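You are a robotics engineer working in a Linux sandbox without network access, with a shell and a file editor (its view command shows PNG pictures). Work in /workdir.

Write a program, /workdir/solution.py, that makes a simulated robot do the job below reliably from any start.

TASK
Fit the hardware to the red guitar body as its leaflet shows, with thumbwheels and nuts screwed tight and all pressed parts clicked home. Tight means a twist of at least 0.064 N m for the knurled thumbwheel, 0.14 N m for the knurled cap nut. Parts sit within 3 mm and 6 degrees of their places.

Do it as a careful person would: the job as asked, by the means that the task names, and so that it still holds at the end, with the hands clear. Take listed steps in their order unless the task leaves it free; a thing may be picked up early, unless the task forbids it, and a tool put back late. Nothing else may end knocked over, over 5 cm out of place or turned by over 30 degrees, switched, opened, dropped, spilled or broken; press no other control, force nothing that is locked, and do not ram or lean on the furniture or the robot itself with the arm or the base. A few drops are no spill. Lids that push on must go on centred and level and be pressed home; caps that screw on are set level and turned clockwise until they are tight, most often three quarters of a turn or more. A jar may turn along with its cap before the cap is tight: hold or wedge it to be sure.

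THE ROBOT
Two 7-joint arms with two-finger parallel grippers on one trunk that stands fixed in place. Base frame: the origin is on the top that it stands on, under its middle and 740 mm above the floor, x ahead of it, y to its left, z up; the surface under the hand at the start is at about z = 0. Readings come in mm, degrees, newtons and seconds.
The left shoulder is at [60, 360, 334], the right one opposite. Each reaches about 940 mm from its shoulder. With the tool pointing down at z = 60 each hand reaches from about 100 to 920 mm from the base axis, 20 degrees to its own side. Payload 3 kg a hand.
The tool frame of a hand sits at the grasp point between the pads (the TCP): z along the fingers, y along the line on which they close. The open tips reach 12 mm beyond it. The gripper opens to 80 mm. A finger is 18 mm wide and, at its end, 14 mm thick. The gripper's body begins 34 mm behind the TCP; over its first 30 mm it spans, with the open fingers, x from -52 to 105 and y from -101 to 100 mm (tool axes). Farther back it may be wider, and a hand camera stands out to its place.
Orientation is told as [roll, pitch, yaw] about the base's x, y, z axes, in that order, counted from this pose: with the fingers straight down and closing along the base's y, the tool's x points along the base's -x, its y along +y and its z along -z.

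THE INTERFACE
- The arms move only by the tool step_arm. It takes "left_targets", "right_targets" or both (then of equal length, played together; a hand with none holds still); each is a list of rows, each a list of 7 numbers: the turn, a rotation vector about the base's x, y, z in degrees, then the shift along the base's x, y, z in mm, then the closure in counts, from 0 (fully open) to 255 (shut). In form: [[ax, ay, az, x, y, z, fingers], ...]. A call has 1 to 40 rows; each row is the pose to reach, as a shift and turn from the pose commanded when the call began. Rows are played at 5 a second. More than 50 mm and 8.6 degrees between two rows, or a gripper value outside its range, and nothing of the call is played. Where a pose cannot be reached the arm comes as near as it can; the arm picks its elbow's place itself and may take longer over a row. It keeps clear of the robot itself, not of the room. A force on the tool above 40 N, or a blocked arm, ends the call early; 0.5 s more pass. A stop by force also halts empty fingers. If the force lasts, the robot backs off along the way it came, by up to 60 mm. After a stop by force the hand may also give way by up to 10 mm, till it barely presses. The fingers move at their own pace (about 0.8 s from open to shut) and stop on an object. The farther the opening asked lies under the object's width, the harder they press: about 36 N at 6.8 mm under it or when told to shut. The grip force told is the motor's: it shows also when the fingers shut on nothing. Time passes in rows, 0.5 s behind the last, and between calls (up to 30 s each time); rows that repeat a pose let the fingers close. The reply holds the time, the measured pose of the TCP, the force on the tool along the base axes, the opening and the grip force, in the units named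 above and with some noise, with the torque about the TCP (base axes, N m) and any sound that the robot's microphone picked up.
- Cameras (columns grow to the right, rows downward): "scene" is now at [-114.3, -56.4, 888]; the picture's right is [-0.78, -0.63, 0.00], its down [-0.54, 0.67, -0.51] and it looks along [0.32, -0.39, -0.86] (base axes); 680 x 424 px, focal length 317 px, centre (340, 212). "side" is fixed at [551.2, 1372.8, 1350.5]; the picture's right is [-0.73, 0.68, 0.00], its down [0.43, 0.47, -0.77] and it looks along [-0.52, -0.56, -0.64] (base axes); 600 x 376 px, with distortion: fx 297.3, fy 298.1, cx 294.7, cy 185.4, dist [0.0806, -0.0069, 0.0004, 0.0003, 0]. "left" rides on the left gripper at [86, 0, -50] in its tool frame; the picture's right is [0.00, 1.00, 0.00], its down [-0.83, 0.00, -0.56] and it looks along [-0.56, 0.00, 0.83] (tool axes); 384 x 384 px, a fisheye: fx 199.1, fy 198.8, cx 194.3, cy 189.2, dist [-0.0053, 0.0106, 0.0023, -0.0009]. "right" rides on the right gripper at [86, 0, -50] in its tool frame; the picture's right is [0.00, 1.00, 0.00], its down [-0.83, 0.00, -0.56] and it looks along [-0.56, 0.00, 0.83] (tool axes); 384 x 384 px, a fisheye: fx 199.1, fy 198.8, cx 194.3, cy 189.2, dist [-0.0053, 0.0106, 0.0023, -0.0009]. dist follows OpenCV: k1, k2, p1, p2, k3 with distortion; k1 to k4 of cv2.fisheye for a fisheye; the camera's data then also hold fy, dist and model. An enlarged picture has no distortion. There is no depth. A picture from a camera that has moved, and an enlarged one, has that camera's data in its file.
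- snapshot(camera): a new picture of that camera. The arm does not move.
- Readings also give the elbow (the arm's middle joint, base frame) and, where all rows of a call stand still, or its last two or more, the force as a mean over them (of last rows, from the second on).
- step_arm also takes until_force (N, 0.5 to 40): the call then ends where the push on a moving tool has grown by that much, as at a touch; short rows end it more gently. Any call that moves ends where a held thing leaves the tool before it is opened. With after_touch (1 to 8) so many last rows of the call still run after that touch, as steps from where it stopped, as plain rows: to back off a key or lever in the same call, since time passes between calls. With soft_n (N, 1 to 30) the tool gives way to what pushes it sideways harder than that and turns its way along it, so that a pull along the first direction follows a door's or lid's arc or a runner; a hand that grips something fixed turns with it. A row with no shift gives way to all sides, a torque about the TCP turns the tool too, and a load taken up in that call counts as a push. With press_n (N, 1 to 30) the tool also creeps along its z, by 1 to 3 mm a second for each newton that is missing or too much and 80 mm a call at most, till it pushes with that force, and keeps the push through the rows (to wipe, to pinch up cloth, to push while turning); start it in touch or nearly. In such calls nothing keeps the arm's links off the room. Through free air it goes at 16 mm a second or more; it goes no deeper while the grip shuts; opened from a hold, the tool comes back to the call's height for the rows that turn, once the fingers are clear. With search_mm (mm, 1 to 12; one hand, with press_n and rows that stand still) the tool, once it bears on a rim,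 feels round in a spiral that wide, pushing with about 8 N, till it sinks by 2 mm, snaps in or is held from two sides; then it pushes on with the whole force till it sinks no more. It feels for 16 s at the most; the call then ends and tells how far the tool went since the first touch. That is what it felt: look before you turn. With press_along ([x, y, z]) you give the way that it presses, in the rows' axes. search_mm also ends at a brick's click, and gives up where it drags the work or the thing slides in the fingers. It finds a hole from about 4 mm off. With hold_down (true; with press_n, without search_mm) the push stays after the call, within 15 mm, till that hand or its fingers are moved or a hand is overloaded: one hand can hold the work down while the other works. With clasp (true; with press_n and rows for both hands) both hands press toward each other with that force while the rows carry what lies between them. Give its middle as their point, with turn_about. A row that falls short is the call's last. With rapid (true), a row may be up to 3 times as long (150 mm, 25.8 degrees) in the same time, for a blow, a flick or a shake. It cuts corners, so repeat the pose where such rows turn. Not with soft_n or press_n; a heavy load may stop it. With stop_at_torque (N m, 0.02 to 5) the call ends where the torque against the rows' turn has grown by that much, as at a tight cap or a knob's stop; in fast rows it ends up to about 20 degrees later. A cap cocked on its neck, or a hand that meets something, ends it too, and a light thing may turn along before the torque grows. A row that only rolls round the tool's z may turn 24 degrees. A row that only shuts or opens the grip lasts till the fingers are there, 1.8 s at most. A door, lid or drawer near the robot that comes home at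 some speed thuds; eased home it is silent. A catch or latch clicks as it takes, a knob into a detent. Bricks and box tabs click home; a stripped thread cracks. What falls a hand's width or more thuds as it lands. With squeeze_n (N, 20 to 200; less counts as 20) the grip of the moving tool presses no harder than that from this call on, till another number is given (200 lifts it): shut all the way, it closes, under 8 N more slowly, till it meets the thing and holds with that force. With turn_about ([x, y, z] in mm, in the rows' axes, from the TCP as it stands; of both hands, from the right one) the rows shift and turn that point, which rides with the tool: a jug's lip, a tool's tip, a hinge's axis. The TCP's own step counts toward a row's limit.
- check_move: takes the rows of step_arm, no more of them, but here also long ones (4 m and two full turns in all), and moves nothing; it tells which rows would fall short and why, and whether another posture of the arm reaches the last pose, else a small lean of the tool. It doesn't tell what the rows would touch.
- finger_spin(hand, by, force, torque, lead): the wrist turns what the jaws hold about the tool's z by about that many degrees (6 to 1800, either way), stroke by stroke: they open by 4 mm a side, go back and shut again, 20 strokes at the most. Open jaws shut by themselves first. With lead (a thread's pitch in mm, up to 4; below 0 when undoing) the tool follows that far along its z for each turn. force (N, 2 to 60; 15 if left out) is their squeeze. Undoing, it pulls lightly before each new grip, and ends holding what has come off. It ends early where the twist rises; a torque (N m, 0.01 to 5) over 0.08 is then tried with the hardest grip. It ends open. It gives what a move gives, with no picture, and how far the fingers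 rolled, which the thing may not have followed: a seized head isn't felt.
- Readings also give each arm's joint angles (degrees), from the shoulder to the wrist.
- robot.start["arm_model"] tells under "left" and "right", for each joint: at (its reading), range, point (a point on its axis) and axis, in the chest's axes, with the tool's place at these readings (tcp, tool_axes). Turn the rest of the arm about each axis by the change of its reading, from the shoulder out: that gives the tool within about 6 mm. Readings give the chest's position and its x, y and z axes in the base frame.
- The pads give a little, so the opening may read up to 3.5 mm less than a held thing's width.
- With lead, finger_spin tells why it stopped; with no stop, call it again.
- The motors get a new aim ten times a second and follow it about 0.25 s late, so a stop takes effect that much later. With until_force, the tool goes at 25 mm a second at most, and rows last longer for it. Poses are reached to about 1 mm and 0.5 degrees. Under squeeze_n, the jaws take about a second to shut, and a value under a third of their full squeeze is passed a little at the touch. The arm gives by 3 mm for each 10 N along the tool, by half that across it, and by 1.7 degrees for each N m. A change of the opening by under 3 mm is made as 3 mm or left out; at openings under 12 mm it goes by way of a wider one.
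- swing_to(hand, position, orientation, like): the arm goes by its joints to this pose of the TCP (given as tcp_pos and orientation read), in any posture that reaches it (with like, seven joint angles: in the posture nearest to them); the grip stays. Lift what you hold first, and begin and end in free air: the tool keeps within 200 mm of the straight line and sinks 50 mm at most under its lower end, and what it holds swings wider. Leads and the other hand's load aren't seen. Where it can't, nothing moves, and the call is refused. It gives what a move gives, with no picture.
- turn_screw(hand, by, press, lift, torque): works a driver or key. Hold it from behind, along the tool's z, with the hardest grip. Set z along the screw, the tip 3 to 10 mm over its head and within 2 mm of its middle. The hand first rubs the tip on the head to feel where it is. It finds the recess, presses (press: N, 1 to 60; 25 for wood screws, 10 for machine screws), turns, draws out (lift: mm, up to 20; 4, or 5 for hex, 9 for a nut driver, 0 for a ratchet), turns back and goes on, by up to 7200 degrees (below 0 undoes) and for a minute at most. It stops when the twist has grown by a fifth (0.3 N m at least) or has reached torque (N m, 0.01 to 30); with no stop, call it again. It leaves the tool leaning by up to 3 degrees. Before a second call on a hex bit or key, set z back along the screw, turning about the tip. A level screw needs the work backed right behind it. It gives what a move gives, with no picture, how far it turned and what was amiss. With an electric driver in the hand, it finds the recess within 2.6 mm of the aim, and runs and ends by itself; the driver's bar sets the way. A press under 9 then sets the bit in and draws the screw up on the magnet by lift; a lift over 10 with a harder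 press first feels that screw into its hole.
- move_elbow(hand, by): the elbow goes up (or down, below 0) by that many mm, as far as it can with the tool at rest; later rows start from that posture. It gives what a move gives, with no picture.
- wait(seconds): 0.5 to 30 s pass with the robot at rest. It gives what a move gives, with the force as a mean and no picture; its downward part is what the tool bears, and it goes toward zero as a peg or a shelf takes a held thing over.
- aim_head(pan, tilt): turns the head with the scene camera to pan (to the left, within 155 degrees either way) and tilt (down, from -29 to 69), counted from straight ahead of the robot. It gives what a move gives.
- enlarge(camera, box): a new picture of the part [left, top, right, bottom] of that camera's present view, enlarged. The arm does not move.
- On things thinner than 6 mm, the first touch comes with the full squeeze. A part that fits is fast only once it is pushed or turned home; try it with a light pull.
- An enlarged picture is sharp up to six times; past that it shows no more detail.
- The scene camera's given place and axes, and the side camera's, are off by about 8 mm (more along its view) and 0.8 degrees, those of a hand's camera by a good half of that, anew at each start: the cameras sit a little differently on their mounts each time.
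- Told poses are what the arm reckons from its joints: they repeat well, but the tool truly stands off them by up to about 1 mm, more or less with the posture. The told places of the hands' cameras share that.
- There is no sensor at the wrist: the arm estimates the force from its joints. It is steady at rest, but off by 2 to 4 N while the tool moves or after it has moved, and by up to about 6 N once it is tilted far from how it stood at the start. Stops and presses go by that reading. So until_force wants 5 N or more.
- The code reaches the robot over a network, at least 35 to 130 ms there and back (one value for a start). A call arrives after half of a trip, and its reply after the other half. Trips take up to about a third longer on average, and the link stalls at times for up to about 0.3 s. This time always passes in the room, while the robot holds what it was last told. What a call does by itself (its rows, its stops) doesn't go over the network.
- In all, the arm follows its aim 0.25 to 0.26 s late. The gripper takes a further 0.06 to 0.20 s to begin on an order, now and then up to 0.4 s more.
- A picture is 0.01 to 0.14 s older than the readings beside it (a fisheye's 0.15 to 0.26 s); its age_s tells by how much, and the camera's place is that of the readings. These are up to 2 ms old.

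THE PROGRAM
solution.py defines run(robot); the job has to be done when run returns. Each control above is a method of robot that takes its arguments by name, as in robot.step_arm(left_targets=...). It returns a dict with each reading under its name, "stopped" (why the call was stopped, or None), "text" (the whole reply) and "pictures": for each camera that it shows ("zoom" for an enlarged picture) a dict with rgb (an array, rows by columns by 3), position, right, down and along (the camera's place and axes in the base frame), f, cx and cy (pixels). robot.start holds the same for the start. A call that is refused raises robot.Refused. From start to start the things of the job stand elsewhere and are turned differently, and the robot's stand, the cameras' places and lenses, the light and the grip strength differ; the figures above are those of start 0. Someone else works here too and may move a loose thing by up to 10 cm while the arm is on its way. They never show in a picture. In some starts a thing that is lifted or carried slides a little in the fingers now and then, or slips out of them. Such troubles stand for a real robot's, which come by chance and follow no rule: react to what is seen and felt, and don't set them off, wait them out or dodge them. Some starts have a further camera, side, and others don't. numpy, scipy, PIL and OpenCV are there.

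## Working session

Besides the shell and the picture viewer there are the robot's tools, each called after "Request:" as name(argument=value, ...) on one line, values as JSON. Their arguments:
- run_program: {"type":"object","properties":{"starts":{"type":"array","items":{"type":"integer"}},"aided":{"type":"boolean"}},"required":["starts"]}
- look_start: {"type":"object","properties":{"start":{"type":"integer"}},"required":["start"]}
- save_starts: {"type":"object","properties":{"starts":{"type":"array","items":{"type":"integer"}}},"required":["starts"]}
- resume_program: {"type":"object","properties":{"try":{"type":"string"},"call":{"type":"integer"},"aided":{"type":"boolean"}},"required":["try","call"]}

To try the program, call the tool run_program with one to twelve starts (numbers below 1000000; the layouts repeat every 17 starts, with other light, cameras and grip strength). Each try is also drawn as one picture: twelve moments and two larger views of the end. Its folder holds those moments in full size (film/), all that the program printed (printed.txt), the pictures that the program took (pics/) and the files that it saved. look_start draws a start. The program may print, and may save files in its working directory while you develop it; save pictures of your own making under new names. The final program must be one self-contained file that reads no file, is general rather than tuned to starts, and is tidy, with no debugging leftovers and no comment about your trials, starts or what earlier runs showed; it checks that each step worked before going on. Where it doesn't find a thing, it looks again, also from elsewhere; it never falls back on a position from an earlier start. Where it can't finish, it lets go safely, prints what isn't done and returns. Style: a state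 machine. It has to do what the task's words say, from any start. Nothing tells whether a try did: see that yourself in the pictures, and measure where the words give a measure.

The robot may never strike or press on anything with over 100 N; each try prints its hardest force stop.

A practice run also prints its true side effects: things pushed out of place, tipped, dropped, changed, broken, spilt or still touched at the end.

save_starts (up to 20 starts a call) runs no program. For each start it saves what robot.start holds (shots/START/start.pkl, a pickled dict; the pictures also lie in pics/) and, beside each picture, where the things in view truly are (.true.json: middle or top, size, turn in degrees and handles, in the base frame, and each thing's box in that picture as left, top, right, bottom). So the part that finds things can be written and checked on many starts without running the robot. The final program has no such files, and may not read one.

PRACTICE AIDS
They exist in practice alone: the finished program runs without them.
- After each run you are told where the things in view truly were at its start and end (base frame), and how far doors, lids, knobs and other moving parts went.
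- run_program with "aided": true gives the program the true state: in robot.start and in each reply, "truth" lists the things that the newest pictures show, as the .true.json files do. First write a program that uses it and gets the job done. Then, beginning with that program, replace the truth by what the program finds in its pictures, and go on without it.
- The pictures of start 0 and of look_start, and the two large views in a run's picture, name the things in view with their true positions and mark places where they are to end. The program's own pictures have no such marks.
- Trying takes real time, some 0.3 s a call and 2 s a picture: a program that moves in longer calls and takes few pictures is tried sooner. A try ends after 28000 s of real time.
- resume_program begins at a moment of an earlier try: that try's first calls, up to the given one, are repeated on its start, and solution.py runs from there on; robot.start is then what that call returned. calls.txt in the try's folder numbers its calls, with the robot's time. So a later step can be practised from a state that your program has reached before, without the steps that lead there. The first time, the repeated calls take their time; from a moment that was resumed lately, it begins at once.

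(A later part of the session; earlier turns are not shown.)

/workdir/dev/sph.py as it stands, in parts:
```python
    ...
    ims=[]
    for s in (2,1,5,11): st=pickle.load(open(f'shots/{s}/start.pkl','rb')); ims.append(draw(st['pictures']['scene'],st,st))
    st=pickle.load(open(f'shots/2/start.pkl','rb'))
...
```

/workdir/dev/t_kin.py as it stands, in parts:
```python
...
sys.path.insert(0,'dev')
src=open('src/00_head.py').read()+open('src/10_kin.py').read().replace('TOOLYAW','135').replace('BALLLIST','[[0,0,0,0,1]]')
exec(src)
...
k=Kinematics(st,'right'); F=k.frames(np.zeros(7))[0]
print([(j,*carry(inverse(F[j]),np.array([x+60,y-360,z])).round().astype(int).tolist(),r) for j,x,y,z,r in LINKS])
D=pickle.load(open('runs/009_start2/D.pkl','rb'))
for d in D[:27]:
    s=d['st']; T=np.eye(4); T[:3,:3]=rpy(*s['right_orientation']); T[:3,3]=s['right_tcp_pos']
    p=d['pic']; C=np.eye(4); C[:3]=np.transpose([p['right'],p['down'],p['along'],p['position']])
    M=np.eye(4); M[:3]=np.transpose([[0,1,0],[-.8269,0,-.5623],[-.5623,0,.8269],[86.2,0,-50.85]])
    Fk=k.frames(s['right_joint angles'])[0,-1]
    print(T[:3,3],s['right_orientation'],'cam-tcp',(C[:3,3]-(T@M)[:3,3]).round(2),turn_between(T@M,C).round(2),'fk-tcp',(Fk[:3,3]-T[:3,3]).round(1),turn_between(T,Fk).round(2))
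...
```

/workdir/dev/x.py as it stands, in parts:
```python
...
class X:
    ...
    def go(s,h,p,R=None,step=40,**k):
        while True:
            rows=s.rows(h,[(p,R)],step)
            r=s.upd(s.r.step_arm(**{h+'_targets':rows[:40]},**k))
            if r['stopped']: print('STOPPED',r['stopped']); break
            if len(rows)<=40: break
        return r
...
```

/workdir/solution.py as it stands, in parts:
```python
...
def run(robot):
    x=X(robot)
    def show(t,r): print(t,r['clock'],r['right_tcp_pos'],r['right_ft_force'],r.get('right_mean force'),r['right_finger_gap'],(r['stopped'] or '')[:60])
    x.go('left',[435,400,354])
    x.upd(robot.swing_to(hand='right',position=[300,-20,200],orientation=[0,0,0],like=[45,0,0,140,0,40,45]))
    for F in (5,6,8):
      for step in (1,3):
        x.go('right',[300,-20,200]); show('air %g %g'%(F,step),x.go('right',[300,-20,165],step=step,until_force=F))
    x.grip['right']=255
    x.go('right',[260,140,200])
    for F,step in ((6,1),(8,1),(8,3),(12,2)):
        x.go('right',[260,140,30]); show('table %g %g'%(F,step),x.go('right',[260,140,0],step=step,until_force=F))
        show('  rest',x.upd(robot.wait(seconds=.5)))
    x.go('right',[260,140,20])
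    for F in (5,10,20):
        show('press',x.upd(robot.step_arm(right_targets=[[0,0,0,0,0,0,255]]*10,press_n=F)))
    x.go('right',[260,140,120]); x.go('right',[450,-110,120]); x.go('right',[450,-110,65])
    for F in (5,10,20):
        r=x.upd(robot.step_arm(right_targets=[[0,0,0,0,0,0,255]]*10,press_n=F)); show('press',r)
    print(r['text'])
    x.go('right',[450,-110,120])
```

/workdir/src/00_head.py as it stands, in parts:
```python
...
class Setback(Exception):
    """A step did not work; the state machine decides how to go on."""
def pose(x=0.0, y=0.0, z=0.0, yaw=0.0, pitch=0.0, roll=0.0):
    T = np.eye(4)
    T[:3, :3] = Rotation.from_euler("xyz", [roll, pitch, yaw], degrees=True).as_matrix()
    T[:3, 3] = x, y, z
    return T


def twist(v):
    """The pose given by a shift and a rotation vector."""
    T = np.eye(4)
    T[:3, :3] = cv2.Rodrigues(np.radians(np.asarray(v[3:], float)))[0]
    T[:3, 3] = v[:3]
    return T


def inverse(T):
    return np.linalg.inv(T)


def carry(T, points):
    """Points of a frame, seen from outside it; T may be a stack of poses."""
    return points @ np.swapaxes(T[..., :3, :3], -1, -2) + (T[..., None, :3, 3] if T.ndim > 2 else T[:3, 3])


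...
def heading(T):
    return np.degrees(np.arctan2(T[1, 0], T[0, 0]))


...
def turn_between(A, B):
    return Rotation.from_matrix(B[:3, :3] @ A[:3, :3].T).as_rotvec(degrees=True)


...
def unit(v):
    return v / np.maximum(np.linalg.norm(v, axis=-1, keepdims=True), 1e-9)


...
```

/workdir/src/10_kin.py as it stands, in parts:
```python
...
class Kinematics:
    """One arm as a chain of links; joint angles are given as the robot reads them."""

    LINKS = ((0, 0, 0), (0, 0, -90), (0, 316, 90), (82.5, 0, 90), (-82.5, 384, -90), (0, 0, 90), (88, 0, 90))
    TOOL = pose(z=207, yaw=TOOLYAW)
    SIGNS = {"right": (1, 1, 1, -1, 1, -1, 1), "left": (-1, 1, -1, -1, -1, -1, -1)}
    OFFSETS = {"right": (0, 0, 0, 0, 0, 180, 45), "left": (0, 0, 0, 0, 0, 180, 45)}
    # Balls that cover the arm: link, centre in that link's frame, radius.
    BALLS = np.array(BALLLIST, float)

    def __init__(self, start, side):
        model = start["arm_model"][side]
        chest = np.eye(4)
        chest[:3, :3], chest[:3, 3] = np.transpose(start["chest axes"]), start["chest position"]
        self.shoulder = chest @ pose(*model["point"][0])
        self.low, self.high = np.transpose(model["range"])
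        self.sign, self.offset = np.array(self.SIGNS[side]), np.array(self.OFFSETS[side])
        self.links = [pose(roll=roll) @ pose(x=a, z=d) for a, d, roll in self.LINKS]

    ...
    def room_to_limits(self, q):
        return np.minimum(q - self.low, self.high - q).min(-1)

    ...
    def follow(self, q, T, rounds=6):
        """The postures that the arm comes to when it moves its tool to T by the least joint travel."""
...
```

View /workdir/pics/a.png

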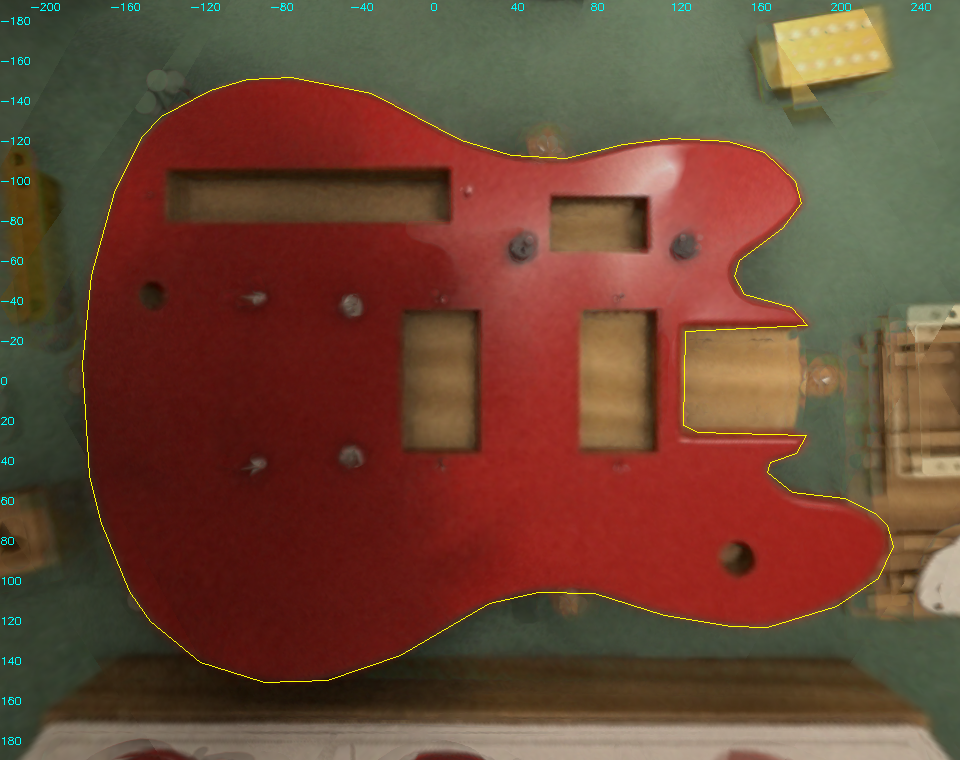

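```bash
cd /workdir; python3 - <<'E'
s=open('src/10_kin.py').read()
s=s.replace('TOOLYAW','135')
s=s.replace('''np.array(BALLLIST, float)''','''np.array([
        (0, 0, 0, -284, 85), (0, -70, 0, -284, 85), (0, 0, 0, -214, 70), (1, 0, 0, -164, 60), (1, 0, -20, -104, 60),
        (1, 0, -55, -44, 60), (1, 0, -72, 0, 62), (2, 0, 0, 72, 62), (2, 0, 0, 0, 60), (2, 0, -51, 50, 60),
        (2, 0, -106, 20, 60), (2, 0, -166, 0, 60), (3, 0, 0, -90, 60), (3, 40, 25, -45, 60), (3, 82, 55, 0, 62),
        (4, 0, 0, 55, 62), (4, 0, 0, 0, 60), (4, -42, 45, 25, 60), (4, -82, 90, 0, 60), (5, 0, 0, -234, 58),
        (5, 0, 30, -184, 50), (5, 0, 75, -134, 35), (5, 0, 85, -79, 38), (5, 0, 80, 0, 55), (5, 0, 35, 0, 52),
        (6, 0, 0, 5, 52), (6, 44, 14, 0, 52), (6, 88, 39, 0, 50), (6, 88, -11, 0, 50), (7, 0, 0, 76, 46)], float)''')
s=s.replace('''    OFFSETS = {"right": (0, 0, 0, 0, 0, 180, 45), "left": (0, 0, 0, 0, 0, 180, 45)}\n''','''    OFFSET = np.array((0, 0, 0, 0, 0, 180, 45))\n''')
s=s.replace('self.sign, self.offset = np.array(self.SIGNS[side]), np.array(self.OFFSETS[side])','self.sign = np.array(self.SIGNS[side])').replace('self.offset','self.OFFSET')
open('src/10_kin.py','w').write(s)
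E
cat > src/20_shape.py <<'E'


# ---------------------------------------------------------------------------------- shapes

@dataclass
class Block:
    """An upright prism over a rectangle with rounded corners. With foot == top it is a flat outline."""
    x: float
    y: float
    length: float
    width: float
    corner: float
    foot: float
    top: float

    def outline(self, spacing=2.0):
        """Points round the block and their outward normals."""
        a, b, r = self.length / 2 - self.corner, self.width / 2 - self.corner, self.corner
        points, normals = [], []
        for quarter in range(4):
            turn = pose(yaw=90 * quarter)[:2, :2]
            count = int(2 * b / spacing)
            side = np.c_[np.full(count, a + r), (2 * (np.arange(count) + 0.5) / max(count, 1) - 1) * b]
            steps = max(3, int(np.pi * r / 2 / spacing)) if r else 0
            angle = (np.arange(steps) + 0.5) * np.pi / 2 / max(steps, 1)
            arc = np.c_[np.cos(angle), np.sin(angle)]
            points.append(np.r_[side, arc * r + (a, b)] @ turn.T)
            normals.append(np.r_[np.tile((1, 0), (count, 1)), arc] @ turn.T)
            a, b = b, a
        return np.vstack(points) + (self.x, self.y), np.vstack(normals)

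    def distance(self, points):
        """Distance from the outline, seen from above; below zero inside it."""
        d = np.abs(points[..., :2] - (self.x, self.y)) - (self.length / 2 - self.corner, self.width / 2 - self.corner)
        return np.linalg.norm(np.maximum(d, 0), axis=-1) + np.minimum(d.max(-1), 0) - self.corner

    def holds(self, points):
        return (self.distance(points) < -0.2) & (points[..., 2] > self.foot) & (points[..., 2] < self.top - 0.2)


def disc(x, y, diameter, foot, top=None):
    return Block(x, y, diameter, diameter, diameter / 2, foot, foot if top is None else top)


def at_height(points, z):
    return np.c_[points, np.full(len(points), float(z))]


def box_skin(low, high, spacing):
    """Points on the faces of a box."""
    axes = [np.linspace(a, b, int(np.ceil((b - a) / spacing)) + 1) for a, b in zip(low, high)]
    points = np.stack(np.meshgrid(*axes), -1).reshape(-1, 3)
    return points[((points == low) | (points == high)).any(1)]


def hand_boxes(gap):
    """The gripper's body, its camera and its fingers, as boxes in the tool frame."""
    boxes = [((-32, -102, -100), (32, 102, -34)), ((-52, -20, -85), (-32, 20, -40)), ((32, -20, -75), (105, 20, -34))]
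    for half_width, thickness, back, front in ((9, 14, -8, 12), (10, 20, -21, -8), (11, 27, -34, -21)):
        boxes.append(((-half_width, gap / 2, back), (half_width, gap / 2 + thickness, front)))
        boxes.append(((-half_width, -gap / 2 - thickness, back), (half_width, -gap / 2, front)))
    return np.array(boxes, float)


# The guitar's frame lies on its top, in the middle of the bridge pickup's cavity, with y toward the neck.
GUITAR_TOP = 50.0
GUITAR_OUTLINE = np.array([
    (-122, -150), (-94, -163), (-52, -174), (-8, -179), (48, -176), (106, -156), (120, -145), (141, -120), (151, -88),
    (150, -56), (138, -20), (112, 24), (106, 49), (106, 77), (118, 112), (124, 164), (113, 198), (99, 219), (83, 226),
    (67, 221), (59, 202), (56, 176), (44, 164), (36, 178), (28, 184), (-28, 184), (-36, 176), (-43, 152), (-52, 147),
    (-60, 150), (-76, 171), (-88, 180), (-100, 178), (-114, 162), (-121, 130), (-111, 62), (-112, 36), (-120, 10),
    (-144, -34), (-152, -74), (-145, -115)], float)
GUITAR_CAVITIES = [Block(0, 0, 71.4, 39.4, 0, 0, 0), Block(0, 88, 71.4, 39.4, 0, 0, 0),
                   Block(-78, 78, 27.9, 49.9, 0, 0, 0), Block(-92, -66, 26.9, 141.6, 0, 0, 0),
                   disc(88, 147, 17.4, 0), disc(-42, -142.8, 14.3, 0)]
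E
cat > src/30_room.py <<'E'


# ---------------------------------------------------------------------------------- the room

class Room:
    """The workstation round the guitar: its walls, its two leaflets and the heights of all on the bench."""

    WALL_AHEAD, WALL_RIGHT = 366, -454                     # in the guitar's frame
    LEAFLETS = ((165, -200, 245, 52, 345), (75, 495, 1050, 0, 320))   # front, from y, to y, upright to, height
    CORNER, CELLS = np.array([-150, -1300]), (1050, 2300)   # the height map, in cells of 1 mm

    def __init__(self):
        self.guitar = None
        self.heights = np.zeros(self.CELLS, np.float32)

    def distance(self, points):
        """Distance from the walls, the leaflets and the robot's camera mast."""
        d = np.hypot(points[..., 0] + 15, points[..., 1]) - 55
        if self.guitar is None:
            return d
        x, y, z = np.moveaxis(carry(inverse(self.guitar), points) + (0, 0, GUITAR_TOP), -1, 0)
        d = np.minimum.reduce([d, self.WALL_AHEAD - x, y - self.WALL_RIGHT])
        for front, first, last, upright, top in self.LEAFLETS:
            face = np.maximum(front - x, (front - x) * 0.87 + (z - upright) * 0.5)
            d = np.minimum(d, np.maximum.reduce([face, first - y, y - last, z - top]))
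        return d

    def cells(self, points):
        return np.clip(np.round(points[..., :2] - self.CORNER).astype(int), 0, np.array(self.CELLS) - 1)

    def height(self, points):
        cells = self.cells(points)
        return self.heights[cells[..., 0], cells[..., 1]]
E
cat > src/40_view.py <<'E'


# ---------------------------------------------------------------------------------- seeing

CAMERA = np.array([[0, -0.8269, -0.5623, 86.2], [1, 0, 0, 0], [0, -0.5623, 0.8269, -50.85], [0, 0, 0, 1]])


class View:
    """An undistorted picture of a hand camera. `error` holds that camera's mounting error and tilt."""

    def __init__(self, picture, error):
        self.rgb, self.f = picture["rgb"], picture["f"]
        self.centre = np.array([picture["cx"], picture["cy"]])
        self.told = np.eye(4)
        self.told[:3] = np.transpose([picture[key] for key in ("right", "down", "along", "position")])
        self.told[:3, :3] = Rotation.from_matrix(self.told[:3, :3]).as_matrix()
        self.correct(error)

    def correct(self, error):
        level = self.told.copy()
        level[:3, :3] = twist((0, 0, 0, *error[6:]))[:3, :3] @ level[:3, :3]
        self.camera, self.tool = level @ twist(error[:6]), level @ inverse(CAMERA)
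        self.eye = self.camera[:3, 3]

    def project(self, points):
        local = (points - self.eye) @ self.camera[:3, :3]
        return self.f * local[..., :2] / np.maximum(local[..., 2:], 1e-3) + self.centre

    def shows(self, points, border=0):
        pixels = self.project(points)
        return ((pixels >= border) & (pixels <= np.array(self.rgb.shape[1::-1]) - 1 - border)).all(-1)

    def slide(self, point, z):
        """Moves a point along its line of sight to the height z."""
        return self.eye + (point - self.eye) * (z - self.eye[2]) / (point[2] - self.eye[2])

    def sample(self, image, points):
        return pick(image, self.project(points))

    def find_edges(self, image, points, tangents, reach, rising=False):
        """Searches across model edges for the image's edges: their pixels, normals and strengths."""
        pixels = self.project(points)
        along = unit(self.project(points + 0.1 * tangents) - pixels)
        across = np.c_[-along[:, 1], along[:, 0]]
        reach = max(2.5, reach * self.f / np.linalg.norm(points.mean(0) - self.eye))
        steps = np.arange(-np.ceil(reach) - 1, np.ceil(reach) + 1.1, 0.5)
        lines = pixels[:, None] + steps[:, None] * across[:, None]
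        profile = sum(pick(image, lines + side * along[:, None]) for side in (-1.5, 0, 1.5)) / 3
        slope, steps = profile[:, 4:] - profile[:, :-4], steps[2:-2]
        slope = slope[..., 0] if rising else np.linalg.norm(slope, axis=2)
        peaks = (slope[:, 1:-1] >= slope[:, :-2]) & (slope[:, 1:-1] > slope[:, 2:])
        best = 1 + np.argmax(peaks * slope[:, 1:-1] * np.exp(-0.5 * (steps[1:-1] / reach) ** 2), 1)
        before, peak, after = (slope[np.arange(len(best)), best + k] for k in (-1, 0, 1))
        shift = steps[best] + np.clip(0.25 * (before - after) / np.minimum(before - 2 * peak + after, -1e-6), -0.5, 0.5)
        return pixels + shift[:, None] * across, across, peak * peaks.any(1) * self.shows(points, 3)


def pick(image, pixels):
    """The image's values at these pixels, with the channels last."""
    grid = np.clip(pixels, -10, 5000).astype(np.float32).reshape(len(pixels), -1, 2)
    values = cv2.remap(image, grid[..., 0], grid[..., 1], cv2.INTER_LINEAR, borderMode=cv2.BORDER_REPLICATE)
    return values.reshape(*pixels.shape[:-1], -1)


def ground_grid(centre, half, cell, z):
    """A square of level points round a centre; rows run along x, columns along y."""
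    steps = np.arange(-half, half + cell / 2, cell)
    return np.stack(np.meshgrid(centre[0] + steps, centre[1] + steps, [z], indexing="ij"), -1)[:, :, 0]


def redness(rgb):
    """A channel in which the lacquer stands out, whatever white glare lies on it."""
    return cv2.GaussianBlur(rgb.astype(np.float32) @ np.float32([1, -2, 1]), (0, 0), 1.0)


def spot_guitar(view):
    """The guitar's rough pose from its red top with the cavities in it, or None."""
    grid = ground_grid(view.slide(view.eye + view.camera[:3, 2], GUITAR_TOP), 520, 2, GUITAR_TOP)
    red = view.sample(redness(view.rgb) / (view.rgb.mean(2, dtype=np.float32) + 10), grid)[..., 0]
    red = (np.clip(red * 4, -1, 1) * view.shows(grid)).astype(np.float32)
    patch = ground_grid((0, 0), 240, 2, 0)
    best, found = 0.55, None
    for yaw in range(-20, 21, 2):
        body = np.zeros(patch.shape[:2], np.uint8)
        corners = carry(pose(yaw=yaw), at_height(GUITAR_OUTLINE, 0))[:, 1::-1]
        cv2.fillPoly(body, [np.round(corners / 2 + 120).astype(np.int32)], 1)
        local = carry(pose(yaw=-yaw), patch)
        top = body * np.all([cavity.distance(local) > 0 for cavity in GUITAR_CAVITIES], 0)
        template = ((2.0 * top - 1) * cv2.dilate(body, np.ones((15, 15)))).astype(np.float32)
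        match = cv2.filter2D(red, -1, template, borderType=cv2.BORDER_CONSTANT) / np.abs(template).sum()
        if match.max() > best:
            best, found = match.max(), pose(*grid[np.unravel_index(match.argmax(), match.shape)], yaw=yaw)
    return found


def fit_guitar(views, guitar, error, guitar_known=False):
    """Fits a camera's error, and the guitar's pose unless it is known, to the rims of the cavities."""
    points, normals = (np.vstack(part) for part in zip(*(cavity.outline(3) for cavity in GUITAR_CAVITIES)))
    points, tangents = at_height(points, 0), at_height(normals[:, ::-1] * (-1, 1), 0)
    images = [redness(view.rgb) for view in views]
    spread = np.r_[[8] * 3, [1] * 3, [0.2] * 3, [0.01 if guitar_known else 100] * 3]

    def placed(values):
        for view in views:
            view.correct(values[:9])
        return guitar @ pose(*values[9:11], yaw=values[11])

    def misses(values):
        rim = carry(placed(values), points)
        return np.concatenate([dot(view.project(rim) - pixels, across)[strength > 6]
                               for view, (pixels, across, strength) in zip(views, seen)] + [values / spread])

    values = np.r_[error, 0, 0, 0]
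    for reach in (10, 8, 5, 3, 1.5, 0.8, 0.8):
        T = placed(values)
        seen = [view.find_edges(image, carry(T, points), tangents @ T[:3, :3].T, reach, rising=True)
                for view, image in zip(views, images)]
        result = least_squares(misses, values, loss="cauchy", f_scale=max(0.5, reach / 2))
        values = result.x
    shown = sum(view.shows(carry(T, points), 3).sum() for view in views)
    return placed(values), values[:9], (np.abs(result.fun[:-12]) < 1).sum() / max(shown, 100)
E
cat > src/50_arm.py <<'E'


# ---------------------------------------------------------------------------------- the arms

class Arm:
    """Plans and makes the moves of one arm, and takes the pictures of its camera."""

    TRAVEL_FLOOR = 88        # all that travels stays above the guitar and what is fitted to it
    JOINT_COST = np.array([1, 1, 1, 1, 0.7, 0.5, 0.25])

    def __init__(self, robot, side, room):
        self.robot, self.side, self.room = robot, side, room
        self.kinematics = Kinematics(robot.start, side)
        self.lens = robot.start["pictures"][side]
        self.reply = robot.start
        self.error = np.zeros(9)
        self.calibrated = False
        self.other = None
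        self.closure = 0
        self.load = np.zeros((0, 3))
        self.skin = np.vstack([box_skin(low, high, 30) for low, high in hand_boxes(80)[:5]])
        self.random = np.random.default_rng(0)

    def read(self, name):
        return self.reply[f"{self.side}_{name}"]

    @property
    def tool(self):
        roll, pitch, yaw = self.read("orientation")
        return pose(*self.read("tcp_pos"), yaw=yaw, pitch=pitch, roll=roll) @ FINGERS_DOWN

    @property
    def joints(self):
        return np.array(self.read("joint angles"), float)

    # -- planning

    def bulk(self):
        """Centres and radii of balls that cover the arm and its hand as they stand."""
        frames = self.kinematics.frames(self.joints)
        hand = carry(frames[0, -1], np.array([(0, -60, -60), (0, 60, -60), (60, 0, -55), (0, 0, -30)]))
        return np.r_[self.kinematics.balls(frames)[0], hand], np.r_[self.kinematics.BALLS[:, 4], [62] * 4]

    def clearance(self, q, travelling=True):
        """How far the arm keeps from the room, the other arm and itself, for each row of joint angles."""
        frames = self.kinematics.frames(q)
        balls, link, radius = self.kinematics.balls(frames), *self.kinematics.BALLS[:, [0, 4]].T
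        hand = carry(frames[:, -1], np.r_[self.skin, self.load])
        points = np.concatenate([balls[:, link > 1], hand], 1)
        radii = np.r_[radius[link > 1], np.zeros(hand.shape[1])]
        outer = np.r_[link[link > 1] > 5, np.ones(hand.shape[1], bool)]
        others, other_radii = self.other.bulk()
        links = radii > 0
        free = [(self.room.distance(points) - radii - 10 * links).min(1),
                (points[..., 2] - radii - self.TRAVEL_FLOOR)[:, links | travelling].min(1),
                ball_gap(points, radii, others[None], other_radii) - 25,
                ball_gap(points[:, outer], radii[outer], balls[:, link < 3], radius[link < 3])]
        return np.min(free, 0)

    def plan(self, first, *onward):
        """The best posture at `first` from which the tool can go on through the other poses, and its cost."""
        q = postures = self.kinematics.postures(first, 3)
        if not len(q):
            return None, np.inf
        free, slack = self.clearance(q), self.kinematics.room_to_limits(q)
        for T in onward:
            good = free > 3
            if not good.any():
                return None, np.inf
            postures, free, slack = postures[good], free[good], slack[good]
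            q, reached = self.kinematics.follow(q[good], T)
            free = np.minimum(free, np.where(reached, self.clearance(q, travelling=False), -1))
            slack = np.minimum(slack, self.kinematics.room_to_limits(q))
        cost = (0.3 * np.linalg.norm((postures - self.joints) * self.JOINT_COST, axis=1)
                + 0.4 * np.abs(postures[:, [0, 2, 4]]).sum(1)
                + 8 * np.maximum(0, 12 - slack) + 2 * np.maximum(0, 30 - free))
        cost[(free <= 3) | (slack <= 2)] = np.inf
        return (postures[cost.argmin()], cost.min()) if np.isfinite(cost.min()) else (None, np.inf)

    def passable(self, a, b):
        """Whether the joints can go straight from a to b; ends that lie close to something may be left."""
        share = np.linspace(0, 1, 3 + int(np.abs((b - a) * self.JOINT_COST).max() / 2))[:, None]
        free = self.clearance(a + share * (b - a))
        return (free >= np.minimum(8, min(free[0], free[-1]) - 1)).all()

    def route(self, goal):
        """Postures that lead to the goal: a tree is grown from each end until the two meet."""
        trees = [[[self.joints]], [[goal]]]
        low, high = self.kinematics.low + 6, self.kinematics.high - 6
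        meeting = [trees[0][0], trees[1][0]]
        for attempt in range(4000):
            if meeting and self.passable(meeting[0][-1], meeting[1][-1]):
                return self.shorten(meeting[0] + meeting[1][::-1])
            share = self.random.random()
            aim = self.joints + share * (goal - self.joints) + self.random.normal(0, min(90, 12 + attempt / 3), 7)
            aim, meeting = np.clip(aim, low, high), None
            branch = self.nearest(trees[attempt % 2], aim)
            step = aim - branch[-1]
            new = branch[-1] + step * min(1, 45 / np.linalg.norm(step * self.JOINT_COST))
            if self.clearance(new)[0] > 8 and self.passable(branch[-1], new):
                trees[attempt % 2].append(branch + [new])
                meeting = [self.nearest(tree, new) for tree in trees]
        raise Setback(f"the {self.side} arm finds no way")

    def nearest(self, tree, q):
        return tree[np.linalg.norm((np.array([branch[-1] for branch in tree]) - q) * self.JOINT_COST, axis=1).argmin()]

    def shorten(self, path):
        short = [path[0]]
        while len(path) > 1:
            far = next(k for k in range(len(path) - 1, 0, -1) if k == 1 or self.passable(path[0], path[k]))
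            path = path[far:]
            short.append(path[0])
        return short

    # -- moving

    def call(self, name, **arguments):
        try:
            self.reply = getattr(self.robot, name)(**arguments)
        except self.robot.Refused as refusal:
            raise Setback(f"{name} was refused: {refusal}")
        return self.reply["stopped"]

    def travel(self, goal):
        """Swings to a posture through free air, in stages short enough to stay on the checked path."""
        path = self.route(goal)
        for a, b in zip(path, path[1:]):
            stages = int(np.ceil(np.abs((b - a) * self.JOINT_COST).max() / 45))
            for stage in range(1, stages + 1):
                q = a + (b - a) * stage / stages
                T = self.kinematics.frames(q)[0, -1] @ FINGERS_DOWN
                angles = Rotation.from_matrix(T[:3, :3]).as_euler("xyz", degrees=True)
                if self.call("swing_to", hand=self.side, position=T[:3, 3].tolist(),
                             orientation=angles.tolist(), like=q.tolist()):
                    raise Setback(f"the swing was stopped: {self.reply['stopped']}")

    def rows(self, target, pace, start=None):
        start = self.tool if start is None else start
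        step = np.r_[turn_between(start, target), target[:3, 3] - start[:3, 3]]
        count = int(np.ceil(max(np.linalg.norm(step[3:]) / pace, np.linalg.norm(step[:3]) / 7, 1)))
        return [[*(step * k / count).tolist(), self.closure] for k in range(1, count + 1)]

    def play(self, rows, **options):
        return self.call("step_arm", **{f"{self.side}_targets": rows}, **options)

    def move(self, target, pace=30, **options):
        """Moves the tool in a straight line at `pace` mm a row; returns why it stopped, if it did."""
        while True:
            rows = self.rows(target, pace)
            stopped = self.play(rows[:40], **options)
            if stopped or len(rows) <= 40:
                return stopped

    def set_gap(self, gap):
        self.closure = int(np.clip(round(255 * (1 - gap / 80)), 0, 255))
        self.play([[0, 0, 0, 0, 0, 0, self.closure]])

    # -- looking

    def look(self, point=None, half=np.inf):
        """A picture that reaches `half` mm round a point, or the camera's whole view."""
        size = self.lens["rgb"].shape[0]
        middle, side = np.full(2, size / 2), size
        if point is not None:
            local = carry(inverse(self.tool @ CAMERA @ twist(self.error[:6])), np.array(point, float))
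            middle = self.lens["f"] * local[:2] / local[2] + (self.lens["cx"], self.lens["cy"])
            side = int(np.clip(2 * half * self.lens["f"] * np.linalg.norm(local) / local[2] ** 2, size / 6, size))
        left, top = np.clip(np.round(middle - side / 2), 0, size - side).astype(int).tolist()
        reply = self.robot.enlarge(camera=self.side, box=[left, top, left + side, top + side])
        return View(reply["pictures"]["zoom"], self.error)

    def in_sight(self, q, point):
        """Whether the camera sees a point past the room and both arms."""
        frames = self.kinematics.frames(q)
        eye = (frames[0, -1] @ CAMERA)[:3, 3]
        ray = (eye + np.linspace(0.1, 0.9, 17)[:, None] * (point - eye))[None]
        own = self.kinematics.BALLS[:, 0] < 5
        others, radii = self.other.bulk()
        return min(self.room.distance(ray).min() + 10, ball_gap(ray, np.zeros(17), others[None], radii)[0],
                   ball_gap(ray, np.zeros(17), self.kinematics.balls(frames)[:, own], self.kinematics.BALLS[own, 4])[0]) > 0

    def face(self, point, distance, yaws=range(-135, 181, 45), slants=(0, 15, 30, 45), wish=None):
        """Takes the camera to where it looks down on a point, as steeply as it can; False if it cannot."""
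        point, best, chosen = np.array(point, float), np.inf, None
        for slant in slants:
            for yaw, bearing in itertools.product(yaws, range(0, 360, 45) if slant else [0]):
                if 4 * slant >= best:
                    break
                ray = pose(yaw=bearing, pitch=slant)[:3, 2]
                aim = twist((0, 0, 0, *(slant * np.cross(UP, ray) / max(np.hypot(*ray[:2]), 1e-9))))
                camera = aim @ pose(yaw=yaw, pitch=24) @ FINGERS_DOWN @ CAMERA
                camera[:3, 3] = point + distance * ray
                q, cost = self.plan(camera @ inverse(CAMERA))
                cost += 4 * slant
                if cost < best and self.in_sight(q, point):
                    best, chosen = cost, q
        if chosen is not None:
            self.travel(chosen)
        return chosen is not None


def ball_gap(points, radii, centres, centre_radii):
    """The least gap between two sets of balls, for each row."""
    square = dot(points, points)[:, :, None] + dot(centres, centres)[:, None] - 2 * points @ np.swapaxes(centres, 1, 2)
    return (np.sqrt(np.maximum(square, 0)) - radii[:, None] - centre_radii).min((1, 2))
E
cat > dev/build.py <<'E'
import glob
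open('/workdir/dev/sol.py','w').write(''.join(open(f).read() for f in sorted(glob.glob('/workdir/src/*.py'))))
E
cat > dev/fake.py <<'E'
# kinematic stand-in for planning tests
import pickle,numpy as np
from sol import *
class Fake:
    class Refused(Exception): pass
    def __init__(s,n):
        s.start=pickle.load(open(f'/workdir/shots/{n}/start.pkl','rb')); s.st=dict(s.start); s.n=0
    def swing_to(s,hand,position,orientation,like):
        s.st=dict(s.st); s.st[hand+'_tcp_pos']=position; s.st[hand+'_orientation']=orientation; s.st[hand+'_joint angles']=like; s.n+=1
        return s.st
def arms(r):
    room=Room(); R=Arm(r,'right',room); L=Arm(r,'left',room); R.other=L; L.other=R
    return room,R,L
E
python3 dev/build.py; cat > dev/t1.py <<'E'
import sys,time; sys.path.insert(0,'/workdir/dev')
from fake import *
np.set_printoptions(suppress=True,linewidth=200,precision=0)
for n,gy in((2,-147),(0,-500)):
    r=Fake(n); room,R,L=arms(r)
    q,c=L.plan(pose(220,660,400,yaw=60)@FINGERS_DOWN); print(q,c); L.travel(q)
    room.guitar=pose(380,gy,50)
    for y in np.arange(gy-330,gy+700,260):
        for x in (90,340,600):
            t=time.time(); k=r.n; ok=R.face((x,y,0),380); print(x,y,ok,R.joints,np.array(R.read('tcp_pos')),np.array(R.read('orientation')),r.n-k,round(time.time()-t,2))
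E
python3 dev/t1.py
```

```text
[-40. -42. -18. 145. -12.  76.  10.] 61.89385618680491
90 -477 True [ -1. -37. -20. 160. -20.  95.  -8.] [ 223. -477.  273.] [-0. 39. -0.] 1 0.27
340 -477 True [ -4. -27.   0. 150. -18.  74. -41.] [ 381. -436.  298.] [-0. 24. 45.] 1 0.04
600 -477 True [  -1.  -12.   -5.  143.  -30.   33. -119.] [ 559. -436.  298.] [  0.  24. 135.] 1 0.04
90 -217 True [ 40. -53.  20. 163.  18.  93.   1.] [ 131. -176.  298.] [-0. 24. 45.] 1 0.26
340 -217 True [  4. -27.   3. 150.  21.  74.  43.] [ 381. -258.  298.] [ -0.  24. -45.] 1 0.04
600 -217 False [  4. -27.   3. 150.  21.  74.  43.] [ 381. -258.  298.] [ -0.  24. -45.] 0 0.77
90 43 True [ 76. -16.  -7. 141.  23.  65.  58.] [148.  43. 298.] [ 0. 24. -0.] 2 0.26
340 43 True [ 38.  -7.   2. 133.  29.  59.  70.] [381.   2. 298.] [  0.  24. -45.] 1 0.03
600 43 False [ 38.  -7.   2. 133.  29.  59.  70.] [381.   2. 298.] [  0.  24. -45.] 0 0.68
90 303 True [ 48.   5.  24. 128.  26.  41. -83.] [210. 183. 252.] [  0. -21. 135.] 1 0.56
340 303 True [ 30.  30.  33.  91.   9.  58. 100.] [381. 262. 298.] [ -0.  24. -45.] 3 0.02
600 303 True [  50.   36.    2.   80.   -6.   41. -170.] [559. 262. 298.] [   0.   24. -135.] 2 0.01
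[-62. -40.   0. 145.   0.  75.  -2.] 56.01694718782488
90 -830 True [-73. -22.  -3. 151. -32.  43. -98.] [ 131. -789.  298.] [-0. 24. 45.] 1 0.03
340 -830 True [ -51.  -13.   -3.  145.  -28.   32. -122.] [ 340. -772.  298.] [-0. 24. 90.] 1 0.03
600 -830 True [ -39.   11.   -2.  118.   -3.   27. -173.] [ 559. -789.  298.] [  0.  24. 135.] 1 0.02
90 -570 True [-62. -36.  -5. 155. -11.  84. -17.] [ 131. -611.  298.] [  0.  24. -45.] 2 0.03
340 -570 True [-29. -11.   2. 134. -10.  79. -23.] [ 398. -570.  298.] [-0. 24. -0.] 1 0.03
600 -570 False [-29. -11.   2. 134. -10.  79. -23.] [ 398. -570.  298.] [-0. 24. -0.] 0 0.68
90 -310 True [ 11.  -5.  16. 145.  12.  88.  76.] [ 280. -202.  211.] [-48.  17. -62.] 1 0.7
340 -310 True [ -0. -19.   7. 141.   5.  82.   4.] [ 398. -310.  298.] [-0. 24. -0.] 1 0.03
600 -310 False [ -0. -19.   7. 141.   5.  82.   4.] [ 398. -310.  298.] [-0. 24. -0.] 0 0.74
90 -50 True [ 46. -33.  15. 154.  30.  74.  46.] [148. -50. 298.] [ 0. 24.  0.] 2 0.03
340 -50 True [ 25. -17.   6. 142.  28.  64.  61.] [381. -91. 298.] [  0.  24. -45.] 1 0.03
600 -50 True [ -2.   7.  22. 118.  26.  49.  94.] [ 600. -108.  298.] [ -0.  24. -90.] 1 0.03
```

```bash
cd /workdir
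cat > dev/tap.py <<'E'
# wraps the robot: keeps every picture with the truth beside it
import pickle,time
class Tap:
    def __init__(s,robot):
        s.r=robot; s.start=robot.start; s.Refused=robot.Refused; s.log=[]; s.tag=''; s.last=robot.start
    def __getattr__(s,name):
        f=getattr(s.r,name)
        def call(**k):
            r=f(**k)
            if 'clock' in r and 'right_tcp_pos' in r: s.last=r
            if name in('enlarge','snapshot'):
                s.log.append(dict(tag=s.tag,side=k['camera'],pic=list(r['pictures'].values())[0],truth=r.get('truth'),st={a:b for a,b in s.last.items() if a not in('pictures','arm_model','truth')}))
            return r
        return call
    def save(s,**extra): pickle.dump(dict(log=s.log,**extra),open('D.pkl','wb'))
E
cat > solution.py <<'E'
import sys,time; sys.path.insert(0,'/workdir/dev')
from sol import *
from tap import Tap
np.set_printoptions(suppress=True,linewidth=200,precision=2)
def run(robot):
    t0=time.time(); r=Tap(robot); room=Room(); R=Arm(r,'right',room); L=Arm(r,'left',room); R.other=L; L.other=R
    T=L.tool; T[0,3]=min(T[0,3],400); T[2,3]=420; L.move(T)
    L.travel(L.plan(pose(220,660,400,yaw=60)@FINGERS_DOWN)[0])
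    R.travel(R.plan(pose(400,-300,380,pitch=24)@FINGERS_DOWN)[0])
    r.tag='home'; v=R.look(); G=spot_guitar(v)
    G,e,sc=fit_guitar([v],G,R.error,False); room.guitar=G; print('rough',G[:3,3],heading(G),sc)
    views=[v]; r.tag='cal'
    for x,y,z,yaw,pitch in ((0,0,220,0,10),(0,30,140,-80,0),(0,-60,140,80,0),(0,0,200,150,10),(0,0,200,-150,10),(0,60,110,0,0),(-20,-60,110,0,0)):
        q,c=R.plan(G@pose(x,y,z,yaw=yaw,pitch=pitch)@FINGERS_DOWN)
        if q is None: print('no',x,y,yaw); continue
        R.travel(q); R.call('wait',seconds=.5); views.append(R.look(carry(G,np.array([-10,y,0.])),z*.75))
    G,R.error,sc=fit_guitar(views,G,R.error); room.guitar=G
    print('guitar',G[:3,3],round(heading(G),2),R.error,round(sc,2))
    r.tag='survey'
    for k,y in enumerate((-320,-80,160,400,640)):
        for x in (-290,-40,220 if k in(0,3) else 140 if k<3 else None)[::1 if k%2 else -1]:
            if x is None: continue
            p=carry(G,np.array([x,y,-50.]))
            if not R.face(p,380): print('unseen',p); continue
            R.call('wait',seconds=.5); R.look(p,190)
    R.travel(R.plan(pose(400,-300,380,pitch=24)@FINGERS_DOWN)[0])
    r.save(G=G,error=R.error); print('clock',R.reply['clock'],'real',round(time.time()-t0))
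E
```

```text
(no output)
```

Request:
run_program(starts=[0,1,2,3], aided=true)

```text
start 0: the program ran to its end; ended at 99 s after 70 calls; force stops 0; side effects: none; picture: runs/013_start0/film.png
truly, at the start (base frame, mm): gold pickup middle [143.0, -46.0, 10.0], turned 72.0 degrees; black pickup middle [213.0, -177.0, 10.0], turned 136.0 degrees; preamp battery middle [189.0, -374.0, 9.0], turned 98.0 degrees; guitar bridge middle [194.0, -528.0, 8.0], turned 47.0 degrees; gold tailpiece middle [151.0, -675.0, 7.0], turned 139.0 degrees; cream pickup ring middle [408.0, -82.0, 18.0], turned -81.0 degrees; cream pickup ring middle [421.0, -164.0, 18.0], turned -81.0 degrees; white pickguard middle [509.0, -106.0, 16.0], turned -81.0 degrees; four-pot control panel middle [287.0, -892.0, 15.0], turned 169.0 degrees; black control knob middle [226.0, -633.0, 9.0], turned -38.0 degrees; black control knob middle [291.0, -691.0, 9.0], turned 130.0 degrees; black control knob middle [517.0, -830.0, 9.0], turned -83.0 degrees; toggle switch middle [410.0, -766.0, 19.0], turned -3.0 degrees; orange switch cap middle [466.0, -819.0, 31.0], turned -91.0 degrees; gold output jack middle [233.0, -723.0, 13.0], turned 173.0 degrees; knurled thumbwheel middle [295.0, -751.0, 4.0], turned 135.0 degrees
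truly, at the end (base frame, mm): gold pickup middle [143.0, -46.0, 10.0], turned 72.0 degrees; black pickup middle [213.0, -177.0, 10.0], turned 136.0 degrees; preamp battery middle [189.0, -374.0, 9.0], turned 98.0 degrees; guitar bridge middle [194.0, -528.0, 8.0], turned 47.0 degrees; gold tailpiece middle [151.0, -675.0, 7.0], turned 139.0 degrees; cream pickup ring middle [408.0, -82.0, 18.0], turned -81.0 degrees; cream pickup ring middle [421.0, -164.0, 18.0], turned -81.0 degrees; white pickguard middle [509.0, -106.0, 16.0], turned -81.0 degrees; four-pot control panel middle [287.0, -892.0, 15.0], turned 169.0 degrees; black control knob middle [625.0, -858.0, 9.0], turned 149.0 degrees; black control knob middle [517.0, -830.0, 9.0], turned -83.0 degrees; toggle switch middle [410.0, -766.0, 19.0], turned -3.0 degrees; orange switch cap middle [466.0, -819.0, 31.0], turned -91.0 degrees; gold output jack middle [233.0, -723.0, 13.0], turned 173.0 degrees; knurled thumbwheel middle [295.0, -751.0, 4.0], turned 135.0 degrees; knurled cap nut middle [422.0, -278.0, 8.0], turned -79.0 degrees
rough [ 378.32 -502.92   50.  ] -0.15011749366966562 1.0
guitar [ 379.41 -497.04   50.  ] 0.06 [ 1.63  4.05  0.49 -0.54  0.84  0.1  -0.1   0.08 -0.05] 0.97
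unseen [  89.25 -337.34    0.  ]
clock 99.2 real 125

start 1: the program ran to its end; ended at 94 s after 68 calls; force stops 0; side effects: none; picture: runs/013_start1/film.png
truly, at the start (base frame, mm): gold pickup middle [273.0, -34.0, 10.0], turned 69.0 degrees; black pickup middle [673.0, -174.0, 10.0], turned -65.0 degrees; preamp battery middle [281.0, -281.0, 9.0], turned 80.0 degrees; guitar bridge middle [184.0, -698.0, 8.0], turned 25.0 degrees; gold tailpiece middle [159.0, -587.0, 7.0], turned -161.0 degrees; cream pickup ring middle [396.0, -162.0, 18.0], turned -90.0 degrees; cream pickup ring middle [396.0, -246.0, 18.0], turned -90.0 degrees; white pickguard middle [492.0, -202.0, 16.0], turned -90.0 degrees; four-pot control panel middle [205.0, -794.0, 15.0], turned -179.0 degrees; black control knob middle [588.0, -792.0, 9.0], turned 40.0 degrees; black control knob middle [586.0, -746.0, 9.0], turned -173.0 degrees; black control knob middle [295.0, -696.0, 9.0], turned 13.0 degrees; black control knob middle [457.0, -881.0, 9.0], turned -78.0 degrees; toggle switch middle [384.0, -730.0, 26.0], turned 162.0 degrees; gold output jack middle [662.0, -736.0, 13.0], turned -30.0 degrees; knurled cap nut middle [383.0, -39.0, 8.0], turned 90.0 degrees
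truly, at the end (base frame, mm): gold pickup middle [273.0, -34.0, 10.0], turned 69.0 degrees; black pickup middle [673.0, -174.0, 10.0], turned -65.0 degrees; preamp battery middle [281.0, -281.0, 9.0], turned 80.0 degrees; guitar bridge middle [184.0, -698.0, 8.0], turned 25.0 degrees; gold tailpiece middle [159.0, -587.0, 7.0], turned -161.0 degrees; cream pickup ring middle [396.0, -162.0, 18.0], turned -90.0 degrees; cream pickup ring middle [396.0, -246.0, 18.0], turned -90.0 degrees; white pickguard middle [492.0, -202.0, 16.0], turned -90.0 degrees; four-pot control panel middle [205.0, -794.0, 15.0], turned -179.0 degrees; black control knob middle [588.0, -792.0, 9.0], turned 40.0 degrees; black control knob middle [586.0, -746.0, 9.0], turned -173.0 degrees; black control knob middle [457.0, -881.0, 9.0], turned -78.0 degrees; toggle switch middle [384.0, -730.0, 26.0], turned 162.0 degrees; orange switch cap middle [473.0, -816.0, 31.0], turned -97.0 degrees; knurled cap nut middle [383.0, -39.0, 8.0], turned 90.0 degrees; knurled thumbwheel middle [254.0, -741.0, 4.0], turned -179.0 degrees
rough [ 382.83 -494.66   50.  ] 0.04991870503381207 1.0
guitar [ 380.19 -497.02   50.  ] -0.07 [-3.86 -0.3  -5.57  0.62  0.01  0.02 -0.02  0.02 -0.28] 0.99
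unseen [  90.38 -336.67    0.  ]
clock 94.5 real 122

start 2: the program ran to its end; ended at 108 s after 75 calls; force stops 0; side effects: none; picture: runs/013_start2/film.png
truly, at the start (base frame, mm): gold pickup middle [203.0, 67.0, 10.0], turned 9.0 degrees; black pickup middle [144.0, -94.0, 10.0], turned 173.0 degrees; preamp battery middle [132.0, 50.0, 9.0], turned -137.0 degrees; guitar bridge middle [115.0, -474.0, 8.0], turned 150.0 degrees; gold tailpiece middle [304.0, -390.0, 7.0], turned 97.0 degrees; cream pickup ring middle [387.0, 212.0, 18.0], turned -88.0 degrees; cream pickup ring middle [389.0, 128.0, 18.0], turned -88.0 degrees; white pickguard middle [484.0, 175.0, 16.0], turned -88.0 degrees; four-pot control panel middle [321.0, -540.0, 15.0], turned -178.0 degrees; black control knob middle [221.0, -304.0, 9.0], turned 152.0 degrees; black control knob middle [565.0, -516.0, 9.0], turned -4.0 degrees; black control knob middle [505.0, -306.0, 9.0], turned 44.0 degrees; black control knob middle [556.0, -463.0, 9.0], turned 38.0 degrees; toggle switch middle [115.0, -248.0, 19.0], turned -108.0 degrees; orange switch cap middle [492.0, -489.0, 31.0], turned -77.0 degrees; gold output jack middle [256.0, -444.0, 13.0], turned -15.0 degrees
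truly, at the end (base frame, mm): gold pickup middle [203.0, 67.0, 10.0], turned 9.0 degrees; black pickup middle [144.0, -94.0, 10.0], turned 173.0 degrees; preamp battery middle [132.0, 50.0, 9.0], turned -137.0 degrees; guitar bridge middle [115.0, -474.0, 8.0], turned 150.0 degrees; gold tailpiece middle [304.0, -390.0, 7.0], turned 97.0 degrees; cream pickup ring middle [387.0, 212.0, 18.0], turned -88.0 degrees; cream pickup ring middle [389.0, 128.0, 18.0], turned -88.0 degrees; white pickguard middle [484.0, 175.0, 16.0], turned -88.0 degrees; four-pot control panel middle [321.0, -540.0, 15.0], turned -178.0 degrees; black control knob middle [221.0, -304.0, 9.0], turned 152.0 degrees; black control knob middle [565.0, -516.0, 9.0], turned -4.0 degrees; black control knob middle [505.0, -306.0, 9.0], turned 44.0 degrees; black control knob middle [556.0, -463.0, 9.0], turned 38.0 degrees; toggle switch middle [115.0, -248.0, 19.0], turned -108.0 degrees; orange switch cap middle [492.0, -489.0, 31.0], turned -77.0 degrees; gold output jack middle [256.0, -444.0, 13.0], turned -15.0 degrees
rough [ 371.4  -142.63   50.  ] 0.24214865896066512 0.822289156626506
guitar [ 380.16 -147.17   50.  ] -0.0 [ 0.21  1.11 -0.34 -0.6  -0.13  0.21 -0.14  0.01 -0.05] 0.95
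clock 107.6 real 135

start 3: the program ran to its end; ended at 97 s after 73 calls; force stops 0; side effects: none; picture: runs/013_start3/film.png
truly, at the start (base frame, mm): gold pickup middle [246.0, 20.0, 10.0], turned -166.0 degrees; black pickup middle [201.0, -203.0, 10.0], turned -35.0 degrees; preamp battery middle [184.0, -397.0, 9.0], turned -84.0 degrees; guitar bridge middle [266.0, -704.0, 8.0], turned -83.0 degrees; gold tailpiece middle [156.0, -602.0, 7.0], turned -12.0 degrees; cream pickup ring middle [363.0, 16.0, 18.0], turned -77.0 degrees; cream pickup ring middle [382.0, -66.0, 18.0], turned -77.0 degrees; white pickguard middle [466.0, -2.0, 16.0], turned -77.0 degrees; four-pot control panel middle [320.0, -760.0, 15.0], turned 0.0 degrees; black control knob middle [549.0, -700.0, 9.0], turned -26.0 degrees; black control knob middle [343.0, -806.0, 9.0], turned 12.0 degrees; toggle switch middle [532.0, -632.0, 19.0], turned 19.0 degrees; gold output jack middle [361.0, -605.0, 13.0], turned 59.0 degrees; knurled thumbwheel middle [408.0, -629.0, 4.0], turned -126.0 degrees; knurled cap nut middle [437.0, -179.0, 8.0], turned 83.0 degrees; knurled cap nut middle [572.0, 1.0, 8.0], turned 77.0 degrees
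truly, at the end (base frame, mm): gold pickup middle [246.0, 20.0, 10.0], turned -166.0 degrees; black pickup middle [201.0, -203.0, 10.0], turned -35.0 degrees; preamp battery middle [184.0, -397.0, 9.0], turned -84.0 degrees; guitar bridge middle [266.0, -704.0, 8.0], turned -83.0 degrees; gold tailpiece middle [156.0, -602.0, 7.0], turned -12.0 degrees; cream pickup ring middle [363.0, 16.0, 18.0], turned -77.0 degrees; cream pickup ring middle [382.0, -66.0, 18.0], turned -77.0 degrees; white pickguard middle [466.0, -2.0, 16.0], turned -77.0 degrees; four-pot control panel middle [320.0, -760.0, 15.0], turned 0.0 degrees; black control knob middle [549.0, -700.0, 9.0], turned -26.0 degrees; black control knob middle [626.0, -763.0, 9.0], turned -6.0 degrees; black control knob middle [592.0, -664.0, 9.0], turned 174.0 degrees; black control knob middle [343.0, -806.0, 9.0], turned 12.0 degrees; toggle switch middle [532.0, -632.0, 19.0], turned 19.0 degrees; orange switch cap middle [471.0, -774.0, 31.0], turned -84.0 degrees; gold output jack middle [361.0, -605.0, 13.0], turned 59.0 degrees
rough [ 379.22 -401.08   50.  ] -0.28119850512030115 0.9939759036144579
guitar [ 380.57 -397.     50.  ] 0.04 [ 0.8  -0.4   0.88  0.01  0.79 -0.35  0.01 -0.01 -0.3 ] 0.96
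clock 96.8 real 124
```

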